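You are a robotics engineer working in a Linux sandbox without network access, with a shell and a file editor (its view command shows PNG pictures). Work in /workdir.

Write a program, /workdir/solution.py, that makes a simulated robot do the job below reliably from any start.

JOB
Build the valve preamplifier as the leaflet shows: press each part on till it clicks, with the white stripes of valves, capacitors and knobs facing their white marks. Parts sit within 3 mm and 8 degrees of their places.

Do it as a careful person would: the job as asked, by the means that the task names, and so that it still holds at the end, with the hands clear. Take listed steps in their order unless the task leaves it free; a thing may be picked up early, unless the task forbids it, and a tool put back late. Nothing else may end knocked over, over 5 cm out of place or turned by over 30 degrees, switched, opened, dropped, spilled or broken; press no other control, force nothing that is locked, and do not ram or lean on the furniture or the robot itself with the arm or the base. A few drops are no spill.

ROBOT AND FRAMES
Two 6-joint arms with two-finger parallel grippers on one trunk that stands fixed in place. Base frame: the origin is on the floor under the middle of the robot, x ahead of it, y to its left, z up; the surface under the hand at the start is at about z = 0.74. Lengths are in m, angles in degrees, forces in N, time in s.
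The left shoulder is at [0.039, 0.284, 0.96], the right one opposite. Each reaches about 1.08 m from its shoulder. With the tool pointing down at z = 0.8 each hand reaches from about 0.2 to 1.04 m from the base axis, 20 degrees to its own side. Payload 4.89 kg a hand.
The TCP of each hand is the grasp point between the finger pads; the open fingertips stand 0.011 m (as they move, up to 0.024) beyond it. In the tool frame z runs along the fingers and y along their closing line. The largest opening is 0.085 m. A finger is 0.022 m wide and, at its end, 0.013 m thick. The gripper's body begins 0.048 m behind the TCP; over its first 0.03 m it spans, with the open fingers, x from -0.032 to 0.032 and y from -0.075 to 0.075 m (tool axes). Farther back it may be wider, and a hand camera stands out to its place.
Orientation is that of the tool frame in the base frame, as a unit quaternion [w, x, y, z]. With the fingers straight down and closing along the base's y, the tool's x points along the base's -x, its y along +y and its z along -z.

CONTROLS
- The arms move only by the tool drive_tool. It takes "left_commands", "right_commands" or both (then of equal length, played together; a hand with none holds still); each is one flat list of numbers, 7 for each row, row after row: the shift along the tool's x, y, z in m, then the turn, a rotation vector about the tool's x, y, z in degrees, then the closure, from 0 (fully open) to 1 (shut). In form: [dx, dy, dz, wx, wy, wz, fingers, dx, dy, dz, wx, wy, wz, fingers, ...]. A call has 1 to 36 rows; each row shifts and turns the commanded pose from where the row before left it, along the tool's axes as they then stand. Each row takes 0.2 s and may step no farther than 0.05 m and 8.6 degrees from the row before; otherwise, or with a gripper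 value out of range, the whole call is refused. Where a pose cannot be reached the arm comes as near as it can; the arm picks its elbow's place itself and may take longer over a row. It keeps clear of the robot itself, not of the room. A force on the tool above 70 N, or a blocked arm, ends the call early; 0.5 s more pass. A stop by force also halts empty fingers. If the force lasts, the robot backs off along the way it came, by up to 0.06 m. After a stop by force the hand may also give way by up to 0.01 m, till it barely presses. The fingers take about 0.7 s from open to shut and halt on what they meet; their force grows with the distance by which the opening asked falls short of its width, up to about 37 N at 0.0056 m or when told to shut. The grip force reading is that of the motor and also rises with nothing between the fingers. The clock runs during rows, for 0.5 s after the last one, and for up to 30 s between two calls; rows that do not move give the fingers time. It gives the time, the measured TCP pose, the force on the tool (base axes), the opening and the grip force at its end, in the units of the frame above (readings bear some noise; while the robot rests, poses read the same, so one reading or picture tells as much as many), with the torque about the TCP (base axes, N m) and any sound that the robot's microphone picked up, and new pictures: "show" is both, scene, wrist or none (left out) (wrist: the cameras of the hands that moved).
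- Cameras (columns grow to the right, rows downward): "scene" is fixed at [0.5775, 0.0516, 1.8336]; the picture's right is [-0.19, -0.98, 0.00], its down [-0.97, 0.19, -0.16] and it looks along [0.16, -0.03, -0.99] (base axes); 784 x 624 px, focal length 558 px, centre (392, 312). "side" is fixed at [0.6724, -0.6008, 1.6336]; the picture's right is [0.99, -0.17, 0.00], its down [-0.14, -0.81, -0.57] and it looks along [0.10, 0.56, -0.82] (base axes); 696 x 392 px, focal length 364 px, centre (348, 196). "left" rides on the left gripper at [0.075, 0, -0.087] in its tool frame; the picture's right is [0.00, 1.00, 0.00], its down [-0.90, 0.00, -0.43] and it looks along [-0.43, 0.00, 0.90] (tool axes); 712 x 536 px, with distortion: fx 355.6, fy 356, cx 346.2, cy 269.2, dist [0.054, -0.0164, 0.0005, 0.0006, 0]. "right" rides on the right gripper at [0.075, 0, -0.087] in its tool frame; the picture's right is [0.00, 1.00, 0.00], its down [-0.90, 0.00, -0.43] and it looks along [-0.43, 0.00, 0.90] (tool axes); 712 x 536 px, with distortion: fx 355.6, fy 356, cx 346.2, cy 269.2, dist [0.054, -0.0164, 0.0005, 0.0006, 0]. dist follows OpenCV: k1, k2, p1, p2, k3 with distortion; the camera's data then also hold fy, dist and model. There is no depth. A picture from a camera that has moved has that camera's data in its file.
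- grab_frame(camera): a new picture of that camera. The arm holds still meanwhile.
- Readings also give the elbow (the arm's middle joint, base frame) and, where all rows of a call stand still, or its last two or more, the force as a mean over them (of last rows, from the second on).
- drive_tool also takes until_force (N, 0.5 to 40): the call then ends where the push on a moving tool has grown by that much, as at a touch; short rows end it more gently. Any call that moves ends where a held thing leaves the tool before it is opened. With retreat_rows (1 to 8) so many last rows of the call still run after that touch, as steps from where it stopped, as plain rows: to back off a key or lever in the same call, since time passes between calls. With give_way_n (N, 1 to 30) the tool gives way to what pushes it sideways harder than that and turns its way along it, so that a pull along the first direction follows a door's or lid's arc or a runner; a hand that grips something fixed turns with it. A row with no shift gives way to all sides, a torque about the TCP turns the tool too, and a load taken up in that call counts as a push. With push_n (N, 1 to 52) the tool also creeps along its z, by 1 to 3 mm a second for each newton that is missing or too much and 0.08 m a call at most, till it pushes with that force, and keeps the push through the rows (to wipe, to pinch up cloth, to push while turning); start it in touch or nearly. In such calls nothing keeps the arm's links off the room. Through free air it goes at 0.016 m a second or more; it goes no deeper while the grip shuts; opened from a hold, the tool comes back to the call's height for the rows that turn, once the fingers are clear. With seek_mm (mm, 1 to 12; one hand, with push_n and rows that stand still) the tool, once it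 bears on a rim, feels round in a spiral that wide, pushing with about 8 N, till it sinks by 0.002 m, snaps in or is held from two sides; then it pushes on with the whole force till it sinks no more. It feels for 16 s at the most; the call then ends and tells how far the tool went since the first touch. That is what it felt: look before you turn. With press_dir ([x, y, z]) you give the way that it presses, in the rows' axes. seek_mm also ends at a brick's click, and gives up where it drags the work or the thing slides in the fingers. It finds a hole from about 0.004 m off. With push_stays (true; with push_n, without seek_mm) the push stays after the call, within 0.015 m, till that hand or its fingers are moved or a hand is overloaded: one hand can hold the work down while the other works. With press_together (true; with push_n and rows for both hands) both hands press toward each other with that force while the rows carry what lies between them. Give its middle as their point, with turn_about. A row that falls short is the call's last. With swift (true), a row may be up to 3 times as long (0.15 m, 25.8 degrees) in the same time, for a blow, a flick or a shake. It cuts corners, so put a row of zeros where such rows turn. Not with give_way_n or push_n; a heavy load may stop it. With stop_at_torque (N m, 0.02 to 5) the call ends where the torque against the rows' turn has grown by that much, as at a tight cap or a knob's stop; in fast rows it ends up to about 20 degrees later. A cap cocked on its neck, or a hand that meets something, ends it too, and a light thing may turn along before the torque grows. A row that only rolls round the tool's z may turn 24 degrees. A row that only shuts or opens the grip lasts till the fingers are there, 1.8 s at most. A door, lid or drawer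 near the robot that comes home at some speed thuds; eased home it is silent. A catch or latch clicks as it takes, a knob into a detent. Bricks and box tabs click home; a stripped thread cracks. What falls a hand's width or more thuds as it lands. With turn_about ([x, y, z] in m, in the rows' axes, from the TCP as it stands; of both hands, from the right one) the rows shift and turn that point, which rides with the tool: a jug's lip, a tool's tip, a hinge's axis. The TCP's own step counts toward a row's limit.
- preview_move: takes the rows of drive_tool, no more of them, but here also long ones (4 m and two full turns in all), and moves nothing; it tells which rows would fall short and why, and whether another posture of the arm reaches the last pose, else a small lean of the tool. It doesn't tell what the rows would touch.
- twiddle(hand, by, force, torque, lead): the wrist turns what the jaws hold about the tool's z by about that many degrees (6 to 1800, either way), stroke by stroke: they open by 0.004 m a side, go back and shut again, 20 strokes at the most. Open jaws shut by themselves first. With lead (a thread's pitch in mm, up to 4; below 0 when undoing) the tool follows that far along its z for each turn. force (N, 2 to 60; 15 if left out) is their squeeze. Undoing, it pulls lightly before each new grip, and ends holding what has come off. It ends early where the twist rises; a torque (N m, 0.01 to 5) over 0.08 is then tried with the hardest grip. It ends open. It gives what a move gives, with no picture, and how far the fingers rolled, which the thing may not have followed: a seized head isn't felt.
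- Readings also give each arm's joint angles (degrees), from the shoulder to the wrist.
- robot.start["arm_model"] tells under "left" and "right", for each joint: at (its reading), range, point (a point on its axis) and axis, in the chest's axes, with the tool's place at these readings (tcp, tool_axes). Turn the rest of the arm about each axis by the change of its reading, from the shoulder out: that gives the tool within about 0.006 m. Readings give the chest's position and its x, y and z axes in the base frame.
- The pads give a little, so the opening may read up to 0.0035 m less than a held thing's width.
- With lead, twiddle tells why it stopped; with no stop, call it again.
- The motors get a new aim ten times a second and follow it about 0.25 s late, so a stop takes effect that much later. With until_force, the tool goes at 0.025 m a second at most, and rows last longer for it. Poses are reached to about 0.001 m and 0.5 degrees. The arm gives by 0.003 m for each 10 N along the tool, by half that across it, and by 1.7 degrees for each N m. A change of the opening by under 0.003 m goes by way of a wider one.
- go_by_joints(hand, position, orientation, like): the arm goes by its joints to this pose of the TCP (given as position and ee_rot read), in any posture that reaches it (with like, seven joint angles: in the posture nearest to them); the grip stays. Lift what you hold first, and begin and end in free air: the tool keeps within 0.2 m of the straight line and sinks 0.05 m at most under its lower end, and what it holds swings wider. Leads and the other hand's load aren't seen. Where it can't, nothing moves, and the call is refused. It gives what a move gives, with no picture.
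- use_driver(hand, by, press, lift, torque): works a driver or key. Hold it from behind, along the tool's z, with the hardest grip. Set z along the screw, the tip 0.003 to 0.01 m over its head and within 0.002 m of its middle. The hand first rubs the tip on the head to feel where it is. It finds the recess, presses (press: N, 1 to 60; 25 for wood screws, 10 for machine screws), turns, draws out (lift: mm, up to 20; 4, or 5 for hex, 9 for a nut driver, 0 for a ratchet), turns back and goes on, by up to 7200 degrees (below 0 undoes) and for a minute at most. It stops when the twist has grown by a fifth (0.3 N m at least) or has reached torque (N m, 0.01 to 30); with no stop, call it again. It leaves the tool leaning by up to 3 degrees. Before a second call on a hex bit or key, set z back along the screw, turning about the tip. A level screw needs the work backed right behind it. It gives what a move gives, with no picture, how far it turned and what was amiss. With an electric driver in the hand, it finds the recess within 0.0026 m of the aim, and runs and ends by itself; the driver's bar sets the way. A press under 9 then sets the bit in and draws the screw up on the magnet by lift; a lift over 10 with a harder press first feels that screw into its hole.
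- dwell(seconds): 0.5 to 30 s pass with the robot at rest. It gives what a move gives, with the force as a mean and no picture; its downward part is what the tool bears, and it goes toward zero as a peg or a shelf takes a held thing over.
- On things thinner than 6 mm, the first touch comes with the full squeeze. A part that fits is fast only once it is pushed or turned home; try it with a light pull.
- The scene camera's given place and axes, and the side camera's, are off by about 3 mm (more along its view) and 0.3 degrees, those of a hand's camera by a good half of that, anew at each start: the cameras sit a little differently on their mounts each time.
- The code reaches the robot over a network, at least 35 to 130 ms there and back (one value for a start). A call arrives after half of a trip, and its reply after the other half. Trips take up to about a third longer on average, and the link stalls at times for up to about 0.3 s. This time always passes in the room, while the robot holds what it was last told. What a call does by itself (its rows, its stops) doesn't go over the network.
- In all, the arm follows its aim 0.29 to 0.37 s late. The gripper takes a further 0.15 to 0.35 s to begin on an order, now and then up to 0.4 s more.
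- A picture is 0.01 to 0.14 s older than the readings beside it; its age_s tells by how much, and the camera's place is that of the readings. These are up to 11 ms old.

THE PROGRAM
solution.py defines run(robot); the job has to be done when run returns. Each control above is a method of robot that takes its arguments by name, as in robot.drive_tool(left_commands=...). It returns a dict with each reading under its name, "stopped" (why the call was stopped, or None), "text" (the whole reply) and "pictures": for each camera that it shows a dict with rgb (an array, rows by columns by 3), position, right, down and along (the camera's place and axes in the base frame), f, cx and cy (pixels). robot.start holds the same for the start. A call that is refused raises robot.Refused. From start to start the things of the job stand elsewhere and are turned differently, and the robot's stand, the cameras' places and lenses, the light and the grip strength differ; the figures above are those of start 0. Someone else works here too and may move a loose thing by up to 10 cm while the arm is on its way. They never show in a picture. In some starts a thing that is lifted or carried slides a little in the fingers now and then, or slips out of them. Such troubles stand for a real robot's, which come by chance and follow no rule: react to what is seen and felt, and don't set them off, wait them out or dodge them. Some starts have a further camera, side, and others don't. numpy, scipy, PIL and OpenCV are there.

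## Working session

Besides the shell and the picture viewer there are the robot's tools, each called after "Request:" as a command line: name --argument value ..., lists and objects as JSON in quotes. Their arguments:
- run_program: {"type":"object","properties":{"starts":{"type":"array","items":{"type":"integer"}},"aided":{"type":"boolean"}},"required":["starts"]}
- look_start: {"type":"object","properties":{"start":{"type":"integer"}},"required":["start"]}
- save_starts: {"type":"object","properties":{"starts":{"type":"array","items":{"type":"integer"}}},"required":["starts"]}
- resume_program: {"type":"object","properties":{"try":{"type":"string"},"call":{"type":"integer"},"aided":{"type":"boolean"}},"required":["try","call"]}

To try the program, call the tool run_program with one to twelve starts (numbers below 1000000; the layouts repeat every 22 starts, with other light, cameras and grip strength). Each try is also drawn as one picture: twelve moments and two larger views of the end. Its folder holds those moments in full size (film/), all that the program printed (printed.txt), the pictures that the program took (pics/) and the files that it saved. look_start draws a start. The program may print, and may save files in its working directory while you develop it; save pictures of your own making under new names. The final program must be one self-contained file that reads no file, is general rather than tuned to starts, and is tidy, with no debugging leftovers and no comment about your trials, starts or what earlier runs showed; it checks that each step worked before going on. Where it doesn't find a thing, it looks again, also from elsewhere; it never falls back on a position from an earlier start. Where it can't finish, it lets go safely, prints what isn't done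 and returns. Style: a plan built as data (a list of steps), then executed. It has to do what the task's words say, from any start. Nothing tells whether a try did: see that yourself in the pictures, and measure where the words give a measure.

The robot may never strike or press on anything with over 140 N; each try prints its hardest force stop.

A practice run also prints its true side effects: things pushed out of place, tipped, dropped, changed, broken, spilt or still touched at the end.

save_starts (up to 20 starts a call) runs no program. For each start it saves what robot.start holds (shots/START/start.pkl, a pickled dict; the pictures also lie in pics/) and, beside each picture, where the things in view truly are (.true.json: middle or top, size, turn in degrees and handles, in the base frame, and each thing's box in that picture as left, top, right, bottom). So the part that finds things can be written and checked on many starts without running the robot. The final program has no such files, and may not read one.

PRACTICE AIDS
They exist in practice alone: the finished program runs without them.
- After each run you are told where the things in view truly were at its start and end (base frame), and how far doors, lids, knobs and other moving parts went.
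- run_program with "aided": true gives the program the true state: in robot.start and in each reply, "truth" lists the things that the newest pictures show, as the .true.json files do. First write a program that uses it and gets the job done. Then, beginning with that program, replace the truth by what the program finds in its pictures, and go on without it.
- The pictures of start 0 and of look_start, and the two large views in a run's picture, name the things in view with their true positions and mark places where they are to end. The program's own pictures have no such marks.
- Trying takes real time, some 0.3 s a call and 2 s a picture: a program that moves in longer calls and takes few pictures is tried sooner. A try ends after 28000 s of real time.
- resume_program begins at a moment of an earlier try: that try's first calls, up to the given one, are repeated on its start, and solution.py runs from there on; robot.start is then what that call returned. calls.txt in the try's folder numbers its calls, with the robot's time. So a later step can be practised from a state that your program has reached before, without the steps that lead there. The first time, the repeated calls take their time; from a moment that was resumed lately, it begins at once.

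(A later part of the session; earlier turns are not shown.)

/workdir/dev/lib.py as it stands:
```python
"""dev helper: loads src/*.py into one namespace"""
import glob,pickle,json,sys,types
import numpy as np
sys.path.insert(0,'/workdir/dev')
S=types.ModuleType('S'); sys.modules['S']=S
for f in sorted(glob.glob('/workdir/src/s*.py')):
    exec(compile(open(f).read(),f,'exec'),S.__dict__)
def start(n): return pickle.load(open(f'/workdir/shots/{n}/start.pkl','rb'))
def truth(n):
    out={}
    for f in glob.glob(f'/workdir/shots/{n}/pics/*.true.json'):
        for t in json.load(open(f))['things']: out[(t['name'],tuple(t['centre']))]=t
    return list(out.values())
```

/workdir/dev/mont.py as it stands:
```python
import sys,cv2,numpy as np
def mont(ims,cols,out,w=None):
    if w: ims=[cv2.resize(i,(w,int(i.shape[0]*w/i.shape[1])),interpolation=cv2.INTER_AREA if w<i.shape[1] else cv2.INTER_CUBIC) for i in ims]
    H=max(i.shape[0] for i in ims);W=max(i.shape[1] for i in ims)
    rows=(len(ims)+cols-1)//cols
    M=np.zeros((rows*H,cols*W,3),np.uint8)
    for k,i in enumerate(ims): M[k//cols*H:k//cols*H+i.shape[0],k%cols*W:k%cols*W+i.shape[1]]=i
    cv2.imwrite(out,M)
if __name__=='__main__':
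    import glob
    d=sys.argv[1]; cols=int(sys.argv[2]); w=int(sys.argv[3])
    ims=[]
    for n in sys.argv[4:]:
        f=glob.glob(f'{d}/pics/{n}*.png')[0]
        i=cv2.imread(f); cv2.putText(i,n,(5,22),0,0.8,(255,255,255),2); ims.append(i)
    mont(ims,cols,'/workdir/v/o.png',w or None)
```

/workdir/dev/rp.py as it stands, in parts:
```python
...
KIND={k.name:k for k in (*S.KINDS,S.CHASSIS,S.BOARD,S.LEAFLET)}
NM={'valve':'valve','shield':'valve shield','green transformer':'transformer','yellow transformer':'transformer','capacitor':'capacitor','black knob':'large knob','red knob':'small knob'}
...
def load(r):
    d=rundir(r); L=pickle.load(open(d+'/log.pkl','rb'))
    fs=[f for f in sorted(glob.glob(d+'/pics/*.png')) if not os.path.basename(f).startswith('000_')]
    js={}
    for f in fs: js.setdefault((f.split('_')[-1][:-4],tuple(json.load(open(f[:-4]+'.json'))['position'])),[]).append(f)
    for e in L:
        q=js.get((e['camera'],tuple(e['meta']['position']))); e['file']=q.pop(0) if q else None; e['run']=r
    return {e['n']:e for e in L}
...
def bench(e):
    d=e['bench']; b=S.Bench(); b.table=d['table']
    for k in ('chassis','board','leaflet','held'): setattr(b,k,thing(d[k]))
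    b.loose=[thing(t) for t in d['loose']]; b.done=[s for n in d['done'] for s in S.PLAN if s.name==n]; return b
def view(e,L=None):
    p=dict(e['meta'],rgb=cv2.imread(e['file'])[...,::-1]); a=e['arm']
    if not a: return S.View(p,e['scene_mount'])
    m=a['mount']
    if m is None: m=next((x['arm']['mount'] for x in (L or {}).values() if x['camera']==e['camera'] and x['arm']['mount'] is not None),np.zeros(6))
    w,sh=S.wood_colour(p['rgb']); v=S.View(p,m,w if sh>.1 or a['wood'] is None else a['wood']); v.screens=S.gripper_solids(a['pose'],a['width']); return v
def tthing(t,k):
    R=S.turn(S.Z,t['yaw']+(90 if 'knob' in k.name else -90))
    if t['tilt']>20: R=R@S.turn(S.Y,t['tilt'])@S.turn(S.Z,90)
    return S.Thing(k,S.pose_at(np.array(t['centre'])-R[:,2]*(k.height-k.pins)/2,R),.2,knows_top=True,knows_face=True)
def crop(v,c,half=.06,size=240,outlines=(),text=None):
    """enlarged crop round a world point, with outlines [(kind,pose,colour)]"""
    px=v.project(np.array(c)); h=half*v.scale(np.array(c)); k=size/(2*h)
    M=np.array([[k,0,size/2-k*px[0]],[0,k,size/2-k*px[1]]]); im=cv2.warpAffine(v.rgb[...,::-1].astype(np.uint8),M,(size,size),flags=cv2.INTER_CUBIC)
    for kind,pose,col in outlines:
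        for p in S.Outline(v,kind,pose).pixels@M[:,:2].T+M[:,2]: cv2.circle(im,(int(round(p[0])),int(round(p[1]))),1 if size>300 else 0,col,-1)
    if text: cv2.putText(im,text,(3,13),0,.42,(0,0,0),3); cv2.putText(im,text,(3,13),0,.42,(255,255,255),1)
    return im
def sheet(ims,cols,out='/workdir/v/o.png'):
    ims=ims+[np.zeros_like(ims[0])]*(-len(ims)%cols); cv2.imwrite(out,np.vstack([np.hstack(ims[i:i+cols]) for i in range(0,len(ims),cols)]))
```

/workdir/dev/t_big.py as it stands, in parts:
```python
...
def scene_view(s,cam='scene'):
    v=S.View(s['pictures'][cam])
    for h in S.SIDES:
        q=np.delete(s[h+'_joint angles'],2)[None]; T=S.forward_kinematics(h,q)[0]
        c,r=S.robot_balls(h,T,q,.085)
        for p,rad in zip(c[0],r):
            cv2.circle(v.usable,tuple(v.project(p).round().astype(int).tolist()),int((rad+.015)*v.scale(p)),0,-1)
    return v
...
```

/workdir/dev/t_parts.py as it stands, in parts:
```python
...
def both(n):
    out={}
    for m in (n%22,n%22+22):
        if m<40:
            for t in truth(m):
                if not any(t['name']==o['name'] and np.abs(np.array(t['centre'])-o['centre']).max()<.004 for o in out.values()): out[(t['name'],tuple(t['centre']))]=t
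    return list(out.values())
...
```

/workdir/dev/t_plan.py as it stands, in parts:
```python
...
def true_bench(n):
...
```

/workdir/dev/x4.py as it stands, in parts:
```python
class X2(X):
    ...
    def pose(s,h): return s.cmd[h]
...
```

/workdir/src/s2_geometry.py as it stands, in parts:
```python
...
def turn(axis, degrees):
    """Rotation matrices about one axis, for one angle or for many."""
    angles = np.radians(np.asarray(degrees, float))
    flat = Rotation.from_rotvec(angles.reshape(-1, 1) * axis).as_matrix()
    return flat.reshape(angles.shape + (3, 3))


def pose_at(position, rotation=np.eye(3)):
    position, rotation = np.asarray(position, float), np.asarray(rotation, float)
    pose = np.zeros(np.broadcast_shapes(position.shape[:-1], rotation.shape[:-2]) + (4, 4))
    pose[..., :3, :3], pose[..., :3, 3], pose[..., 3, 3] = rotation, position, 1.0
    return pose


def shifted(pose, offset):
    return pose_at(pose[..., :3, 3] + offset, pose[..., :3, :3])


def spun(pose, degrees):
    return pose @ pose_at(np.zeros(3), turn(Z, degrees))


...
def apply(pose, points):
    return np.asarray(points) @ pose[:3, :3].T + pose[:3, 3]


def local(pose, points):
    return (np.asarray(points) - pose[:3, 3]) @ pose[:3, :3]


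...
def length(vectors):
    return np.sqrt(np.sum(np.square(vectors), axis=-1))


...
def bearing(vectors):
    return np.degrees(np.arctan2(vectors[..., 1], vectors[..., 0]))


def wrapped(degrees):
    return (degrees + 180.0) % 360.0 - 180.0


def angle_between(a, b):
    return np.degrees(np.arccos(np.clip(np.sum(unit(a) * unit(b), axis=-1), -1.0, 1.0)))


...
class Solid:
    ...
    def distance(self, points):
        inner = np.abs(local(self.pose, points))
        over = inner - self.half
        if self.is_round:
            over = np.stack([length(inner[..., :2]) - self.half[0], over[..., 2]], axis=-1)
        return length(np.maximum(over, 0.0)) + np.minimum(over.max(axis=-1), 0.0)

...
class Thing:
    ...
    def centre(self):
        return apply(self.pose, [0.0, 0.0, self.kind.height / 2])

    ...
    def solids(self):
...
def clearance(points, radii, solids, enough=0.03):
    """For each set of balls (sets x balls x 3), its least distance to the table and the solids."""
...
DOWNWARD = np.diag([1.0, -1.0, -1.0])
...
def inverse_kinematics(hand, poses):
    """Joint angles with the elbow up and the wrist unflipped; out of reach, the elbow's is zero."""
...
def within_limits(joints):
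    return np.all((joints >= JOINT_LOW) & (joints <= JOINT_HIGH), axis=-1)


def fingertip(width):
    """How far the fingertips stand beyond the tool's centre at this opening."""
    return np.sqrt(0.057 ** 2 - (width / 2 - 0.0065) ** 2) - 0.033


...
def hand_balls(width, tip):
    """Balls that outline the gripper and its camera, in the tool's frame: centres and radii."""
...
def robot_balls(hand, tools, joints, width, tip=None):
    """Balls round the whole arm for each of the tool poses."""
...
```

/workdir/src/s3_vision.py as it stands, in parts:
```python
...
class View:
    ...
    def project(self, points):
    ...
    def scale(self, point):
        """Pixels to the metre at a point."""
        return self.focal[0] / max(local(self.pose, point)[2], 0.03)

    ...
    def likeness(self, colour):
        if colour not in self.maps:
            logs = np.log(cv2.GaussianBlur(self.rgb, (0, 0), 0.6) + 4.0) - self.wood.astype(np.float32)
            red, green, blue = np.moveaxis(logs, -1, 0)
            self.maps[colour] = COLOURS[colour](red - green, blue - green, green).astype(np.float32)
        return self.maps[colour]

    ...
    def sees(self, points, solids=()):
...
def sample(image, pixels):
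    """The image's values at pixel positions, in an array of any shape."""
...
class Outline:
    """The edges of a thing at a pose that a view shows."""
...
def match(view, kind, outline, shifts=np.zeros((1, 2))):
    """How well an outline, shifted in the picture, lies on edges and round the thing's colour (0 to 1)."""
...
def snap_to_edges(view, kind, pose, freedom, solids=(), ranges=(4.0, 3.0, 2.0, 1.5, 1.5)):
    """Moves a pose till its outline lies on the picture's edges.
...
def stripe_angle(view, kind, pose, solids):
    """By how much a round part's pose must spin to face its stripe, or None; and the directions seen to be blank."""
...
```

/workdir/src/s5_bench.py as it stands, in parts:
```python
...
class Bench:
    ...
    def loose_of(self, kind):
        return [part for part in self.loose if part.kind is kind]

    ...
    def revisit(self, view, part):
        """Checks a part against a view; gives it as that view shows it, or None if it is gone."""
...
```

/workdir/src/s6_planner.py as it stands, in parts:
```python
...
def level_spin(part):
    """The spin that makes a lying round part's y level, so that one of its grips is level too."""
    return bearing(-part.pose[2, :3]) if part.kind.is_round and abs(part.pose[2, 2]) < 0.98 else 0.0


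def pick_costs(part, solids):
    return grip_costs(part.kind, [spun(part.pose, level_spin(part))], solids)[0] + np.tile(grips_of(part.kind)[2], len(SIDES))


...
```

```bash
cd /workdir/dev; python3 - <<'E'
from t_parts import *
for n in range(22):
    T=both(n); c=[t for t in T if t['name']=='preamp chassis'][0]; b=[t for t in T if t['name']=='valve board']
    C=S.pose_at([*c['centre'][:2],.74],S.turn(S.Z,c['yaw']))
    s='%2d ch %s %d bd %s caps:'%(n,np.round(c['centre'][:2],2),c['yaw'],b and np.round(b[0]['centre'][:2],2))
    for t in T:
        if t['name']=='capacitor': s+=' %s%s'%(np.round(t['centre'][:2],2),'L%d'%t['yaw'] if t['tilt']>20 else '')+'(%.0f)'%(1000*S.Thing(S.CHASSIS,C).solids()[0].distance(np.array(t['centre'])[None])[0])
    print(s)
E
```

```text
 0 ch [ 0.81 -0.05] -90 bd [0.8  0.22] caps: [0.8  0.34]L106(243) [0.77 0.25](156)
 1 ch [0.8  0.07] -90 bd [0.8  0.32] caps: [0.91 0.51]L148(289) [0.67 0.14]L133(36)
 2 ch [0.83 0.08] 180 bd [0.81 0.32] caps: [0.62 0.11]L-21(60) [0.8  0.19]L-111(22)
 3 ch [0.8  0.03] -91 bd [0.82 0.28] caps: [0.63 0.  ]L-63(76) [0.67 0.45]L-14(271)
 4 ch [ 0.8  -0.07] -90 bd [0.81 0.17] caps: [0.67 0.06]L143(41) [0.83 0.33]L85(250)
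 5 ch [ 0.88 -0.13] 97 bd [0.83 0.14] caps: [0.66 0.22]L131(233) [0.64 0.06]L-138(136)
 6 ch [ 0.85 -0.03] -90 bd [] caps: [0.68 0.11]L83(83) [0.72 0.03]L-99(45)
 7 ch [ 0.8  -0.02] -86 bd [0.81 0.22] caps: [0.64 0.29]L10(176) [0.84 0.35]L-56(216)
 8 ch [ 0.78 -0.16] -88 bd [0.81 0.12] caps: [0.77 0.27]L-101(276) [0.78 0.23]L75(236)
 9 ch [ 0.86 -0.13] -1 bd [0.79 0.11] caps: [ 0.62 -0.05]L-56(86) [1.01 0.15]L-24(191)
10 ch [0.84 0.08] 179 bd [0.81 0.32] caps: [0.64 0.33]L-1(158) [0.77 0.42]L-58(240)
11 ch [ 0.8  -0.13] -90 bd [0.81 0.13] caps: [0.67 0.24]L-160(223) [0.99 0.11]L99(141)
12 ch [ 0.8 -0.1] -93 bd [0.81 0.17] caps: [0.67 0.03]L-93(44) [0.78 0.21](157)
13 ch [ 0.82 -0.1 ] 180 bd [0.81 0.12] caps: [0.68 0.25]L-89(260) [ 1.03 -0.02]L-170(56)
14 ch [0.79 0.04] -89 bd [0.81 0.27] caps: [0.64 0.05]L-20(68) [0.94 0.16]L20(58)
15 ch [0.8  0.07] -90 bd [0.81 0.32] caps: [0.92 0.44]L-111(221) [0.73 0.44]L127(221)
16 ch [ 0.84 -0.09] -89 bd [0.81 0.17] caps: [0.67 0.06]L63(75) [ 0.97 -0.07]L21(42)
17 ch [ 0.86 -0.04] 176 bd [0.86 0.22] caps: [0.73 0.38]L-122(322) [0.96 0.32]L40(268)
18 ch [ 0.87 -0.15] -94 bd [0.88 0.12] caps: [0.96 0.32]L131(322) [0.79 0.29]L101(281)
19 ch [ 0.8  -0.13] -90 bd [0.83 0.13] caps: [ 0.92 -0.01]L160(30) [0.76 0.25]L-83(227)
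20 ch [0.84 0.06] -90 bd [] caps: [0.68 0.42]L104(217) [0.97 0.17]L-169(34)
21 ch [ 0.84 -0.04] 34 bd [0.81 0.22] caps: [0.64 0.37]L-101(359) [0.71 0.34]L77(295)
```

```bash
cd /workdir/dev; cat > /tmp/x.py <<'E'
import sys; sys.path.insert(0,'/workdir/dev')
from t_plan import *
from rp import crop,sheet
ims=[]
for n,xy in ((2,(.8,.19)),(13,(1.03,-.02)),(16,(.97,-.07)),(19,(.92,-.01)),(20,(.97,.17)),(1,(.67,.14))):
    b=true_bench(n); p=min(b.loose_of(S.CAPACITOR),key=lambda p:S.length(p.centre[:2]-xy))
    near=[(q.kind.name,(1000*(q.centre-p.centre)[:2]).round().tolist()) for q in b.loose if q is not p and S.length(q.centre-p.centre)<.12]
    others=[q for q in b.loose if q is not p]
    print(n,p.centre.round(3),'axis',round(float(S.bearing(p.pose[:3,2]))),'all',S.pick_costs(p,b.solids(p)).min().round(1),'no loose',S.pick_costs(p,b.solids(*b.loose)).min().round(1),'no leaflet',S.pick_costs(p,b.solids(*b.loose,b.leaflet)).min().round(1),'no board',S.pick_costs(p,b.solids(*b.loose,b.board)).min().round(1),'no chassis',S.pick_costs(p,b.solids(*b.loose,b.chassis)).min().round(1),'leaflet d',b.leaflet.solids()[0].distance(p.centre[None]).round(3),near)
    ims.append(crop(b.overview,p.centre,.2,330,text=str(n)))
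sheet(ims,3)
E
python3 /tmp/x.py
```

```text
2 [0.799 0.192 0.753] axis 159 all inf no loose 8.5 no leaflet 8.5 no board 8.0 no chassis 2.8 leaflet d [0.213] [('valve', [50.0, 19.0])]
13 [ 1.029 -0.013  0.753] axis 100 all inf no loose inf no leaflet inf no board inf no chassis 6.1 leaflet d [0.056] []
16 [ 0.972 -0.079  0.753] axis -69 all inf no loose inf no leaflet inf no board inf no chassis 4.6 leaflet d [0.091] [('red knob', [7.0, 77.0])]
19 [ 0.922 -0.001  0.753] axis 70 all inf no loose inf no leaflet inf no board inf no chassis 4.0 leaflet d [0.136] []
20 [0.966 0.175 0.753] axis 101 all 6.2 no loose 6.2 no leaflet 6.2 no board 6.2 no chassis 2.9 leaflet d [0.092] []
1 [0.678 0.144 0.753] axis 43 all 4.3 no loose 4.3 no leaflet 4.3 no board 4.3 no chassis 2.9 leaflet d [0.353] [('yellow transformer', [-16.0, 62.0])]
```

View /workdir/v/o.png

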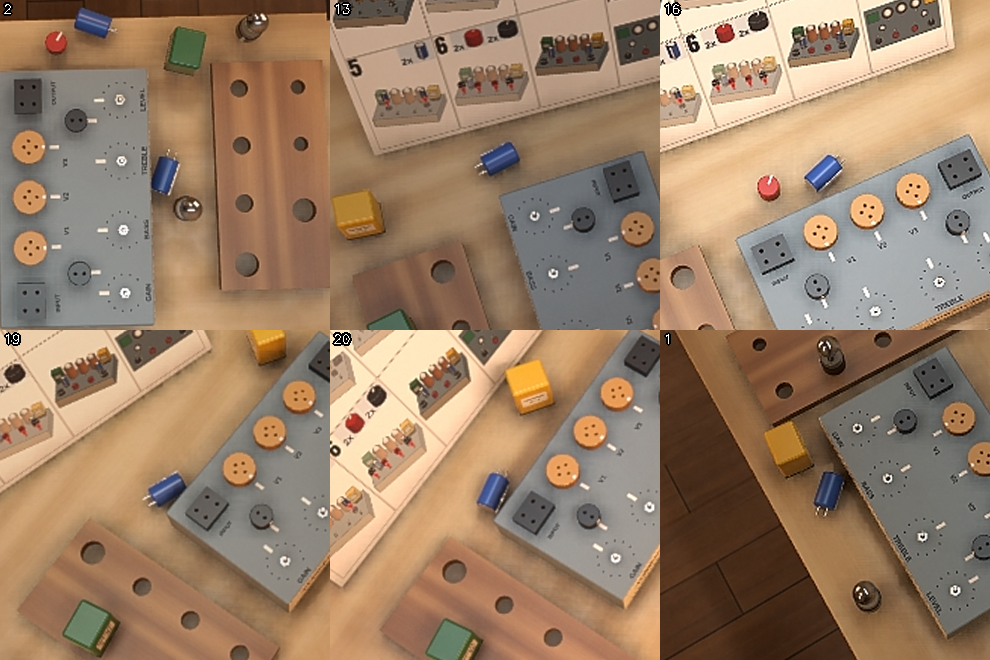

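```bash
cd /workdir/dev; cat > /tmp/x.py <<'E'
import sys; sys.path.insert(0,'/workdir/dev')
from t_plan import *
import itertools
X,Y,Z=S.X,S.Y,S.Z
def gaps_of(hand,tools,w,wopen,solids):
    g=np.full(len(tools),-1.); ok=S.within_limits(S.inverse_kinematics(hand,tools))&S.within_limits(S.inverse_kinematics(hand,S.shifted(tools,.05*Z)))
    idx=np.nonzero(ok)[0]; bend=np.zeros(len(tools))
    for ch in np.array_split(idx,len(idx)//1500+1):
        if not len(ch): continue
        j=S.inverse_kinematics(hand,tools[ch]); c,r=S.robot_balls(hand,tools[ch],j,wopen,S.fingertip(w)); pad=r==0
        g[ch]=np.minimum(S.clearance(c[:,pad],r[pad],solids,.02),S.clearance(c[:,~pad],r[~pad],solids,.023)-.003); bend[ch]=j[:,2]
    return g,bend
for n,xy in ((2,(.8,.19)),(13,(1.03,-.02)),(16,(.97,-.07)),(19,(.92,-.01))):
    b=true_bench(n); p=min(b.loose_of(S.CAPACITOR),key=lambda p:S.length(p.centre[:2]-xy)); solids=b.solids(*b.loose); P=S.spun(p.pose,S.level_spin(p))
    A=S.pose_at(p.centre,S.turn(Z,S.bearing(P[:3,2])))  # x along axis
    for mode in ('side','end'):
      for skews in ((0,),(-10,10),(-20,20),(-30,30)):
        par=list(itertools.product(skews,(0,180),range(-75,76,5 if mode=='end' else 10),range(-30,31,5) if mode=='side' else (0,),(-.01,0,.01) if mode=='side' else (0,),(.003,.008)))
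        sk=np.radians(abs(skews[0])); w=.0264 if mode=='side' else .053
        wopen=(w/np.cos(sk)+.022*np.tan(sk) if mode=='side' else w*np.cos(sk)+.026*np.sin(sk))+.009
        tools=[]
        for s,f,t,l,a,d in par:
            R=S.turn(Z,s+f+(90 if mode=='end' else 0))@S.turn(X,l)@S.DOWNWARD@S.turn(Y,t)
            tools.append(A@S.pose_at([a-(.0055 if mode=='end' else 0),0,0]+(d-S.fingertip(w))*R[:,2],R))
        tools=np.array(tools); out=[]
        for h in S.SIDES:
            g,bend=gaps_of(h,tools,w,wopen,solids); i=g.argmax()
            if g[i]>-1: out.append('%s gap %.1f bend %.0f %s n>3:%d'%(h[0],1000*g[i],bend[i],par[i],(g>.003).sum()))
        print(n,mode,' | '.join(out))
E
python3 /tmp/x.py
```

```text
2 side l gap -0.7 bend 76 (0, 0, -5, 25, 0.01, 0.003) n>3:0 | r gap -4.2 bend 18 (0, 0, -45, 10, 0.01, 0.003) n>3:0
2 side l gap -1.8 bend 71 (-10, 0, -5, 25, 0.01, 0.003) n>3:0 | r gap -4.3 bend 16 (10, 0, -35, 15, 0.01, 0.003) n>3:0
2 side l gap -1.5 bend 104 (-20, 180, 55, -5, 0.01, 0.003) n>3:0 | r gap -7.2 bend 15 (20, 0, -35, 25, 0.01, 0.003) n>3:0
2 side l gap -0.0 bend 102 (-30, 180, 55, 0, 0.01, 0.003) n>3:0 | r gap -7.4 bend 15 (-30, 0, -45, -20, 0.01, 0.003) n>3:0
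2 end l gap 0.2 bend 54 (0, 0, 55, 0, 0, 0.003) n>3:0 | r gap -15.2 bend 26 (0, 0, -15, 0, 0, 0.003) n>3:0
2 end l gap 3.8 bend 71 (10, 0, 35, 0, 0, 0.003) n>3:13 | r gap -10.9 bend 21 (10, 0, -15, 0, 0, 0.003) n>3:0
2 end l gap 8.3 bend 73 (20, 0, 10, 0, 0, 0.003) n>3:21 | r gap -9.3 bend 24 (20, 180, 20, 0, 0, 0.008) n>3:0
2 end l gap 4.7 bend 82 (30, 0, 30, 0, 0, 0.003) n>3:15 | r gap -13.8 bend 21 (30, 0, -25, 0, 0, 0.003) n>3:0
13 side l gap -5.1 bend 14 (0, 0, -35, -25, 0.01, 0.003) n>3:0
13 side l gap -3.3 bend 12 (10, 0, -45, -15, 0.01, 0.003) n>3:0 | r gap -35.5 bend 15 (-10, 0, 25, -30, -0.01, 0.008) n>3:0
13 side l gap -4.5 bend 16 (20, 180, 55, 5, 0.01, 0.003) n>3:0 | r gap -25.2 bend 16 (-20, 180, -25, 30, 0.01, 0.008) n>3:0
13 side l gap -7.5 bend 15 (30, 180, 55, -10, 0.01, 0.003) n>3:0 | r gap -13.2 bend 20 (-30, 0, 25, -30, 0.01, 0.003) n>3:0
13 end r gap -29.8 bend 20 (0, 0, -40, 0, 0, 0.003) n>3:0
13 end r gap -12.6 bend 19 (-10, 180, 45, 0, 0, 0.003) n>3:0
13 end l gap -13.4 bend 13 (-20, 0, -45, 0, 0, 0.003) n>3:0 | r gap -2.6 bend 14 (20, 180, 35, 0, 0, 0.003) n>3:0
13 end l gap -15.1 bend 19 (-30, 0, -45, 0, 0, 0.003) n>3:0 | r gap -8.2 bend 20 (30, 180, 40, 0, 0, 0.003) n>3:0
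16 side l gap -17.4 bend 13 (0, 0, 45, 0, 0, 0.003) n>3:0 | r gap -12.1 bend 23 (0, 0, -5, 15, 0.01, 0.003) n>3:0
16 side l gap -12.6 bend 14 (10, 0, 45, -15, -0.01, 0.003) n>3:0 | r gap -12.1 bend 20 (10, 0, -5, 15, 0.01, 0.003) n>3:0
16 side l gap -9.7 bend 16 (20, 0, 35, -10, -0.01, 0.003) n>3:0 | r gap -12.0 bend 17 (-20, 180, 35, -5, 0.01, 0.003) n>3:0
16 side l gap -7.8 bend 16 (30, 0, 35, -15, 0, 0.003) n>3:0 | r gap -11.9 bend 26 (30, 0, 15, 10, 0.01, 0.003) n>3:0
16 end r gap -2.0 bend 23 (0, 180, -15, 0, 0, 0.003) n>3:0
16 end r gap 3.9 bend 23 (-10, 180, -15, 0, 0, 0.003) n>3:1
16 end l gap -13.4 bend 18 (-20, 0, 40, 0, 0, 0.003) n>3:0 | r gap 7.4 bend 20 (-20, 0, 15, 0, 0, 0.003) n>3:4
16 end l gap -8.4 bend 19 (-30, 0, 35, 0, 0, 0.003) n>3:0 | r gap 3.7 bend 16 (-30, 0, 15, 0, 0, 0.003) n>3:2
19 side l gap 0.3 bend 16 (0, 0, -35, -10, 0.01, 0.003) n>3:0 | r gap -4.4 bend 20 (0, 0, 35, 20, 0, 0.003) n>3:0
19 side l gap 0.7 bend 28 (-10, 0, -15, -15, 0.01, 0.003) n>3:0 | r gap -3.3 bend 20 (-10, 0, 25, 15, 0.01, 0.003) n>3:0
19 side l gap 0.0 bend 18 (-20, 0, -15, -15, 0.01, 0.003) n>3:0 | r gap -4.2 bend 26 (-20, 0, 25, 20, 0.01, 0.003) n>3:0
19 side l gap 0.9 bend 24 (-30, 0, -5, -15, 0.01, 0.003) n>3:0 | r gap -0.8 bend 21 (-30, 0, 15, 10, 0.01, 0.003) n>3:0
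19 end l gap -6.2 bend 18 (0, 0, -10, 0, 0, 0.003) n>3:0 | r gap -8.5 bend 23 (0, 0, -15, 0, 0, 0.003) n>3:0
19 end l gap -1.9 bend 16 (10, 0, -10, 0, 0, 0.003) n>3:0 | r gap -5.0 bend 27 (10, 0, -15, 0, 0, 0.003) n>3:0
19 end l gap 0.3 bend 27 (20, 0, -15, 0, 0, 0.008) n>3:0 | r gap 3.4 bend 18 (20, 0, -10, 0, 0, 0.008) n>3:2
19 end l gap 3.5 bend 24 (30, 0, -15, 0, 0, 0.003) n>3:2 | r gap 4.1 bend 21 (30, 0, -10, 0, 0, 0.003) n>3:3
```

```bash
cd /workdir/dev; cat > /tmp/x.py <<'E'
import sys; sys.path.insert(0,'/workdir/dev')
from rp import *
L=load((9,3)); L.update({1000+k:v for k,v in load((9,2)).items()})
es=[e for e in L.values() if e['arm'] and e['arm']['load'] is None and e['arm']['mount'] is not None]
print(sorted({round(e['arm']['width'],3) for e in es}))
ims=[]
for w in (.035,.085):
    e=min(es,key=lambda e:abs(e['arm']['width']-w)); v=view(e,L); T=e['arm']['pose']; w=e['arm']['width']
    im=np.clip((v.rgb[...,::-1]/255)**.6*255,0,255).astype(np.uint8).copy()
    c,r=S.hand_balls(round(w,3),round(S.fingertip(w),4))
    for p,q in zip(c,r):
        if q==.008 and p[1]>0:
            P=S.apply(T,p); cv2.circle(im,tuple(v.project(P).round().astype(int).tolist()),int(q*v.scale(P)),(0,255,0),1)
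    th=np.arccos((w/2-.0065+.001)/.057)-np.arccos(.0371/.057)
    rot=lambda a,b:np.array([.0306+a*np.cos(th)-b*np.sin(th),-.083+a*np.sin(th)+b*np.cos(th)])
    for x in (.012,):
        pts=[S.apply(T,[x,-p[0],p[1]]) for p in (rot(0,0),rot(.0315,-.0041),rot(.0376,.043))]
        for P in pts[1:]: cv2.circle(im,tuple(v.project(P).round().astype(int).tolist()),int(.006*v.scale(P)),(0,0,255),1)
    ims.append(im[200:])
cv2.imwrite('/workdir/v/o.png',np.vstack(ims))
E
python3 /tmp/x.py
```

```text
[0.035, 0.036, 0.038, 0.039, 0.043, 0.044, 0.046, 0.047, 0.052, 0.053, 0.085]
```

View /workdir/v/o.png

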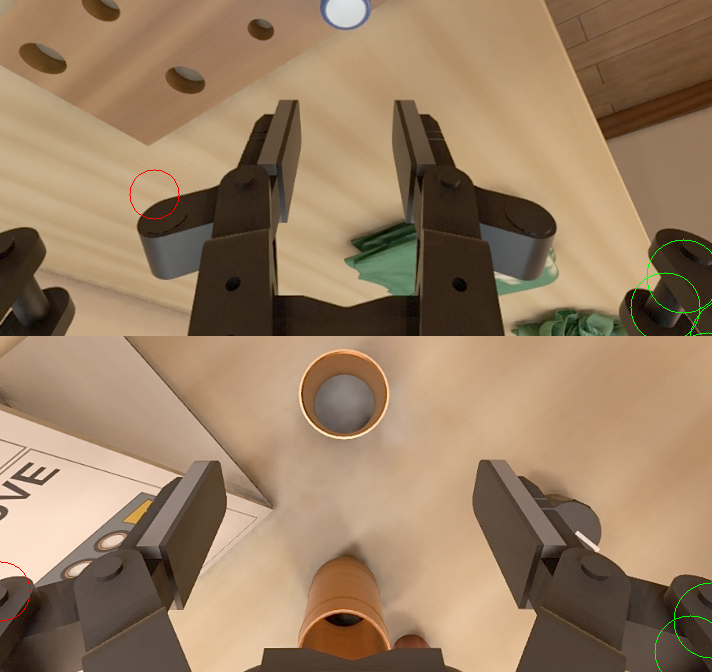

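```bash
cd /workdir/dev; cat > /tmp/x.py <<'E'
import sys; sys.path.insert(0,'/workdir/dev')
from t_parts import *
from rp import sheet
ims=[]
for n in range(0,40):
    v=scene_view(start(n))
    xs,ys=np.arange(.3,1.3,.005),np.arange(-.9,.9,.005)
    G=np.stack([*np.meshgrid(xs,ys,indexing='ij'),np.full((len(xs),len(ys)),.74)],-1)
    seen=v.sees(G); w=S.sample(v.likeness('wood'),v.project(G))
    best=(-1,)
    for a in np.arange(-15,15.1,1):
        u=(G[...,0]+np.tan(np.radians(a))*G[...,1]); k=np.clip(((u-.2)/.005).astype(int),0,260)
        m=np.bincount(k[seen],w[seen],262)/(np.bincount(k[seen],None,262)+20)
        sc=np.convolve(m,np.r_[np.ones(6),-np.ones(6)]/6,'same'); i=sc[:130].argmax()
        if sc[i]>best[0]: best=(sc[i].round(2),a,round(.2+i*.005,3))
    print(n,best,end='; ')
    if n<22: ims.append(cv2.resize((S.sample(v.rgb,v.project(G))*seen[...,None])[::-1,::-1,::-1].astype(np.uint8),None,fx=.7,fy=.7,interpolation=cv2.INTER_AREA))
sheet(ims,4)
E
python3 /tmp/x.py | sed 's/np.float64//g'
```

```text
0 ((0.83), (0.0), (0.61)); 1 ((0.82), (0.0), (0.62)); 2 ((0.75), (0.0), (0.615)); 3 ((0.67), (0.0), (0.62)); 4 ((0.81), (0.0), (0.61)); 5 ((0.8), (0.0), (0.61)); 6 ((0.82), (0.0), (0.66)); 7 ((0.78), (0.0), (0.61)); 8 ((0.84), (0.0), (0.615)); 9 ((0.8), (0.0), (0.61)); 10 ((0.8), (0.0), (0.61)); 11 ((0.75), (0.0), (0.615)); 12 ((0.84), (0.0), (0.615)); 13 ((0.86), (0.0), (0.615)); 14 ((0.76), (0.0), (0.61)); 15 ((0.83), (0.0), (0.615)); 16 ((0.84), (0.0), (0.605)); 17 ((0.87), (0.0), (0.66)); 18 ((0.82), (0.0), (0.67)); 19 ((0.83), (0.0), (0.62)); 20 ((0.78), (0.0), (0.615)); 21 ((0.81), (0.0), (0.605)); 22 ((0.77), (0.0), (0.61)); 23 ((0.87), (0.0), (0.615)); 24 ((0.73), (0.0), (0.61)); 25 ((0.68), (0.0), (0.61)); 26 ((0.84), (0.0), (0.615)); 27 ((0.85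), (0.0), (0.61)); 28 ((0.79), (0.0), (0.665)); 29 ((0.81), (0.0), (0.615)); 30 ((0.82), (0.0), (0.615)); 31 ((0.83), (0.0), (0.615)); 32 ((0.77), (0.0), (0.615)); 33 ((0.81), (0.0), (0.605)); 34 ((0.55), (1.0), (0.605)); 35 ((0.83), (0.0), (0.605)); 36 ((0.74), (0.0), (0.61)); 37 ((0.89), (0.0), (0.615)); 38 ((0.87), (0.0), (0.61)); 39 ((0.83), (0.0), (0.665)); 
```

View /workdir/v/o.png

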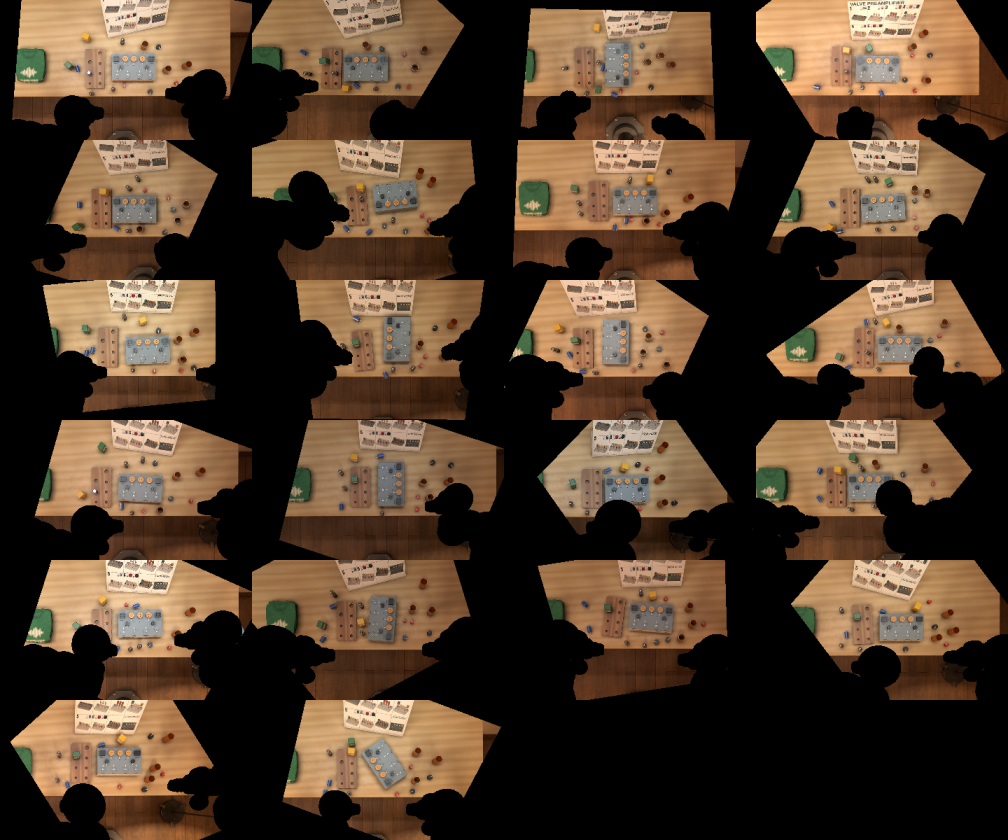

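```bash
cd /workdir/dev; cat > /tmp/x.py <<'E'
import sys; sys.path.insert(0,'/workdir/dev')
from rp import *
L=load((9,3)); ims=[]
ns=[n for n in L if 180<n<198]; print([(n,L[n]['by'][1:]) for n in ns])
for n in ns:
    e=L[n]; v=view(e,L); t=[t for t in e['truth'] if t['name']=='capacitor' and S.length(np.array(t['centre'][:2])-[.71,.32])<.03 or (t['name']=='capacitor' and t['centre'][2]>.86)]
    if not t: continue
    th=tthing(t[0],S.CAPACITOR); print(n,t[0]['yaw'],S.stripe_angle(v,S.CAPACITOR,th.pose,[])[0], S.local(th.pose,v.eye).round(3))
    b=bench(e)
    for p in b.loose_of(S.CAPACITOR): print('   believed',S.local(th.pose,p.pose[:3,3]).round(4),S.wrapped(S.bearing(p.pose[:3,0])-S.bearing(th.pose[:3,0])).round(1),p.knows_face)
    ims.append(crop(v,th.centre,.04,330,[(S.CAPACITOR,th.pose,(0,255,0))][:0],str(n)))
sheet(ims,4)
E
python3 /tmp/x.py
```

```text
[(185, ['inspect', 'look']), (187, ['pick', 'look']), (194, ['deliver', 'look'])]
185 -100.0 356.56568155962503 [-0.014 -0.003  0.231]
   believed [ 0.0001 -0.0002  0.0005] 17.5 False
187 -100.0 355.7198253895864 [ 0.101 -0.003  0.197]
   believed [ 0.0016 -0.0009  0.0005] -0.3 True
194 -80.0 356.0403153413405 [ 0.097 -0.021  0.097]
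```

View /workdir/v/o.png

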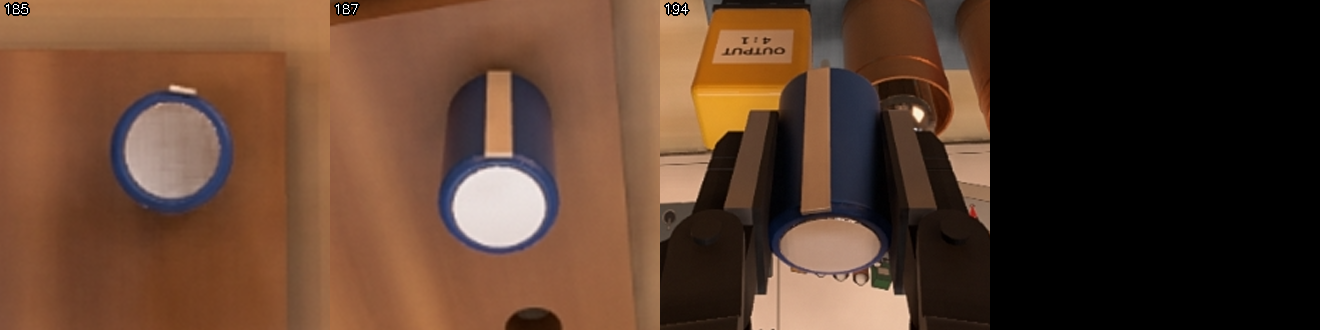

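```bash
cd /workdir/dev; cat > /tmp/x.py <<'E'
import sys; sys.path.insert(0,'/workdir/dev')
from rp import *
L=load((9,3)); e=L[187]; b=bench(e); v=view(e,L); p=b.loose_of(S.CAPACITOR)[0]; y0=S.bearing(p.pose[:3,0]); b.revisit(v,p); print('spin by hover look',S.wrapped(S.bearing(p.pose[:3,0])-y0), 'tool',S.bearing(e['arm']['pose'][:3,1]))
for r in (8,(9,1),(9,2),(9,3)):
    L=load(r); out=[]
    for n,e in L.items():
        if e['by'][1]!='deliver' or not e['file']: continue
        k=KIND[e['bench']['held']['kind']]; v=view(e,L); T=e['arm']['pose']; P=T@e['arm']['load']
        if k is S.SHIELD: continue
        c=S.apply(P,[0,0,(k.height-k.pins)/2]); ts=[t for t in e['truth'] if t['name']==NM[k.name] and S.length(c-t['centre'])<.03]
        if not ts or P[2,2]<.9: continue
        t=ts[0]; true=S.wrapped(t['yaw']+(90 if 'knob' in k.name else -90)-S.bearing(P[:3,0]))
        F=np.zeros((6,4)); F[:3,0]=.002*T[:3,0]; F[:3,1]=.002*T[:3,2]; F[:3,2]=.001*T[:3,1]; F[3:,3]=.05*T[:3,1]
        tries=[(S.match(v,k,S.Outline(v,k,q))[0],q) for q in (S.shifted(P,-d*S.Z) for d in np.arange(-.004,.024,.001))]
        q=max(tries,key=lambda x:x[0])[1]
        sc,Q=S.snap_to_edges(v,k,q,F,(),(8,6,4,3,2))
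        a=S.stripe_angle(v,k,Q,[])[0] if k.is_marked else None
        ce=S.apply(Q,[0,0,(k.height-k.pins)/2])-t['centre']
        print(r,n,k.name[:9],'sc %.2f share %.2f'%(sc,S.Outline(v,k,Q).share),'before',(1000*(c-t['centre'])).round().tolist(),'after',(1000*ce).round().tolist(),'tilt %.0f/%.0f'%(S.angle_between(Q[:3,2],S.Z),t['tilt']),'true %.0f'%true,'read',a and round(float(S.wrapped(a)),1),'cam az %.0f'%S.bearing(S.local(P,v.eye)))
E
python3 /tmp/x.py
```

```text
spin by hover look -0.23430906069995672 tool 79.5939259655721
8 62 valve sc 0.57 share 0.91 before [-5.0, 6.0, -4.0] after [-5.0, 5.0, -2.0] tilt 5/9 true 7 read None cam az -47
8 90 valve sc 0.60 share 1.00 before [-0.0, 1.0, 1.0] after [-0.0, -0.0, 4.0] tilt 2/1 true -168 read None cam az 96
8 108 valve sc 0.80 share 0.97 before [-0.0, 0.0, 0.0] after [1.0, -1.0, 2.0] tilt 2/0 true -0 read 0.1 cam az -30
8 125 valve sc 0.49 share 1.00 before [-1.0, 0.0, -0.0] after [-1.0, 1.0, 3.0] tilt 5/1 true 7 read None cam az -32
8 147 valve sc 0.81 share 0.99 before [2.0, -1.0, 0.0] after [1.0, -1.0, 2.0] tilt 2/0 true -1 read -0.7 cam az -30
8 378 green tra sc 0.98 share 0.96 before [0.0, 0.0, -0.0] after [1.0, -1.0, 0.0] tilt 1/1 true -180 read None cam az -91
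8 395 yellow tr sc 0.81 share 1.00 before [2.0, -0.0, 0.0] after [1.0, 0.0, 1.0] tilt 2/0 true -1 read None cam az -0
8 412 capacitor sc 0.69 share 0.92 before [1.0, -1.0, 1.0] after [1.0, -0.0, 1.0] tilt 2/0 true -2 read 2.9 cam az -15
8 428 capacitor sc 0.97 share 1.00 before [0.0, -1.0, 1.0] after [5.0, -1.0, 1.0] tilt 1/0 true -132 read None cam az -1
8 492 red knob sc 0.96 share 0.85 before [0.0, -0.0, -1.0] after [1.0, 0.0, -2.0] tilt 1/0 true -4 read -1.9 cam az -134
8 507 red knob sc 0.94 share 0.89 before [-0.0, -0.0, 0.0] after [1.0, -1.0, -1.0] tilt 1/0 true 0 read 0.1 cam az -179
8 527 black kno sc 0.77 share 0.97 before [-1.0, 1.0, -1.0] after [2.0, -1.0, -0.0] tilt 1/1 true 0 read 0.3 cam az 165
8 544 black kno sc 0.81 share 0.94 before [1.0, 1.0, -0.0] after [1.0, 0.0, -1.0] tilt 0/1 true -2 read -0.5 cam az -132
(9, 1) 56 valve sc 0.78 share 0.90 before [2.0, 1.0, -5.0] after [1.0, 1.0, 1.0] tilt 2/0 true -1 read -1.2 cam az 15
(9, 1) 71 valve sc 0.75 share 0.98 before [-0.0, -0.0, 0.0] after [-0.0, -0.0, 3.0] tilt 2/0 true -1 read 1.4 cam az 46
(9, 1) 87 valve sc 0.56 share 1.00 before [0.0, -1.0, -0.0] after [1.0, -0.0, -6.0] tilt 1/0 true -21 read None cam az -76
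(9, 1) 108 valve sc 0.62 share 1.00 before [2.0, 0.0, -0.0] after [2.0, 1.0, -2.0] tilt 0/0 true 9 read None cam az 19
(9, 1) 124 valve sc 0.78 share 1.00 before [0.0, -0.0, 0.0] after [-1.0, -1.0, 2.0] tilt 2/0 true 0 read -0.1 cam az 30
(9, 1) 187 green tra sc 0.96 share 0.88 before [0.0, -2.0, -5.0] after [2.0, -0.0, -1.0] tilt 1/1 true -179 read None cam az -90
(9, 1) 203 black kno sc 0.78 share 0.87 before [1.0, 0.0, -1.0] after [0.0, -1.0, -1.0] tilt 1/0 true 0 read -0.3 cam az 16
(9, 1) 216 yellow tr sc 0.98 share 1.00 before [1.0, -1.0, -0.0] after [1.0, -1.0, -1.0] tilt 1/0 true -0 read None cam az 91
(9, 1) 232 capacitor sc 0.78 share 0.87 before [-0.0, 0.0, 1.0] after [-1.0, 2.0, -5.0] tilt 1/0 true -2 read -15.9 cam az 98
(9, 1) 324 capacitor sc 0.79 share 0.89 before [-4.0, -4.0, 1.0] after [-1.0, -1.0, -6.0] tilt 2/3 true -74 read -62.9 cam az -177
(9, 2) 51 valve sc 0.81 share 0.87 before [-2.0, 0.0, -0.0] after [-2.0, 1.0, 2.0] tilt 2/0 true -1 read None cam az 89
(9, 2) 63 valve sc 0.79 share 0.91 before [-0.0, 0.0, 1.0] after [-1.0, 2.0, 1.0] tilt 2/1 true -0 read None cam az 74
(9, 2) 78 valve sc 0.82 share 0.88 before [1.0, 0.0, -1.0] after [-2.0, 2.0, 3.0] tilt 2/1 true 1 read None cam az 89
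(9, 2) 141 green tra sc 0.86 share 0.95 before [1.0, 0.0, 1.0] after [0.0, -1.0, -0.0] tilt 2/0 true 180 read None cam az 97
(9, 2) 157 yellow tr sc 0.88 share 1.00 before [-2.0, -0.0, -0.0] after [-0.0, 1.0, -3.0] tilt 3/1 true 179 read None cam az 89
(9, 2) 170 capacitor sc 0.80 share 0.87 before [-0.0, -0.0, -1.0] after [-1.0, 0.0, -2.0] tilt 2/0 true -36 read -34.0 cam az 166
(9, 2) 184 capacitor sc 0.72 share 1.00 before [-0.0, -1.0, 0.0] after [1.0, -3.0, -2.0] tilt 3/1 true 2 read -2.1 cam az 30
(9, 3) 50 valve sc 0.66 share 0.96 before [0.0, -1.0, 0.0] after [-1.0, -2.0, 7.0] tilt 3/0 true 2 read None cam az 88
(9, 3) 63 valve sc 0.70 share 0.87 before [-0.0, -0.0, 0.0] after [-2.0, -0.0, 3.0] tilt 2/0 true -2 read None cam az 44
(9, 3) 77 valve sc 0.62 share 0.97 before [0.0, -2.0, -0.0] after [-0.0, -2.0, 8.0] tilt 4/0 true 3 read None cam az 103
(9, 3) 134 green tra sc 0.90 share 0.92 before [-0.0, -1.0, -0.0] after [-1.0, -1.0, -5.0] tilt 2/1 true 0 read None cam az -88
(9, 3) 147 yellow tr sc 0.79 share 1.00 before [0.0, 0.0, 0.0] after [0.0, -1.0, 1.0] tilt 2/0 true 179 read None cam az -96
(9, 3) 162 capacitor sc 0.91 share 0.84 before [-0.0, -0.0, 1.0] after [2.0, 1.0, 0.0] tilt 1/1 true -2 read -2.7 cam az -2
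(9, 3) 177 capacitor sc 0.91 share 1.00 before [-0.0, 0.0, 2.0] after [-2.0, 2.0, 1.0] tilt 0/0 true -18 read -18.2 cam az 175
(9, 3) 194 capacitor sc 0.75 share 0.78 before [-1.0, -0.0, -0.0] after [1.0, 1.0, -1.0] tilt 3/0 true 12 read 10.7 cam az -0
(9, 3) 231 capacitor sc 0.85 share 1.00 before [0.0, 0.0, -1.0] after [3.0, -2.0, 1.0] tilt 1/0 true -3 read None cam az -44
(9, 3) 247 red knob sc 0.95 share 0.85 before [-2.0, 0.0, -0.0] after [-1.0, 1.0, -0.0] tilt 1/0 true -1 read -1.3 cam az 165
(9, 3) 266 red knob sc 0.98 share 0.89 before [-0.0, 1.0, -1.0] after [1.0, 0.0, -1.0] tilt 1/0 true 0 read -1.6 cam az 121
(9, 3) 284 black kno sc 0.81 share 0.80 before [0.0, 0.0, -1.0] after [-1.0, 2.0, -1.0] tilt 0/0 true 1 read 1.8 cam az -166
(9, 3) 302 black kno sc 0.74 share 0.97 before [-0.0, -0.0, -1.0] after [0.0, 1.0, -1.0] tilt 0/0 true -1 read 1.0 cam az -135
```

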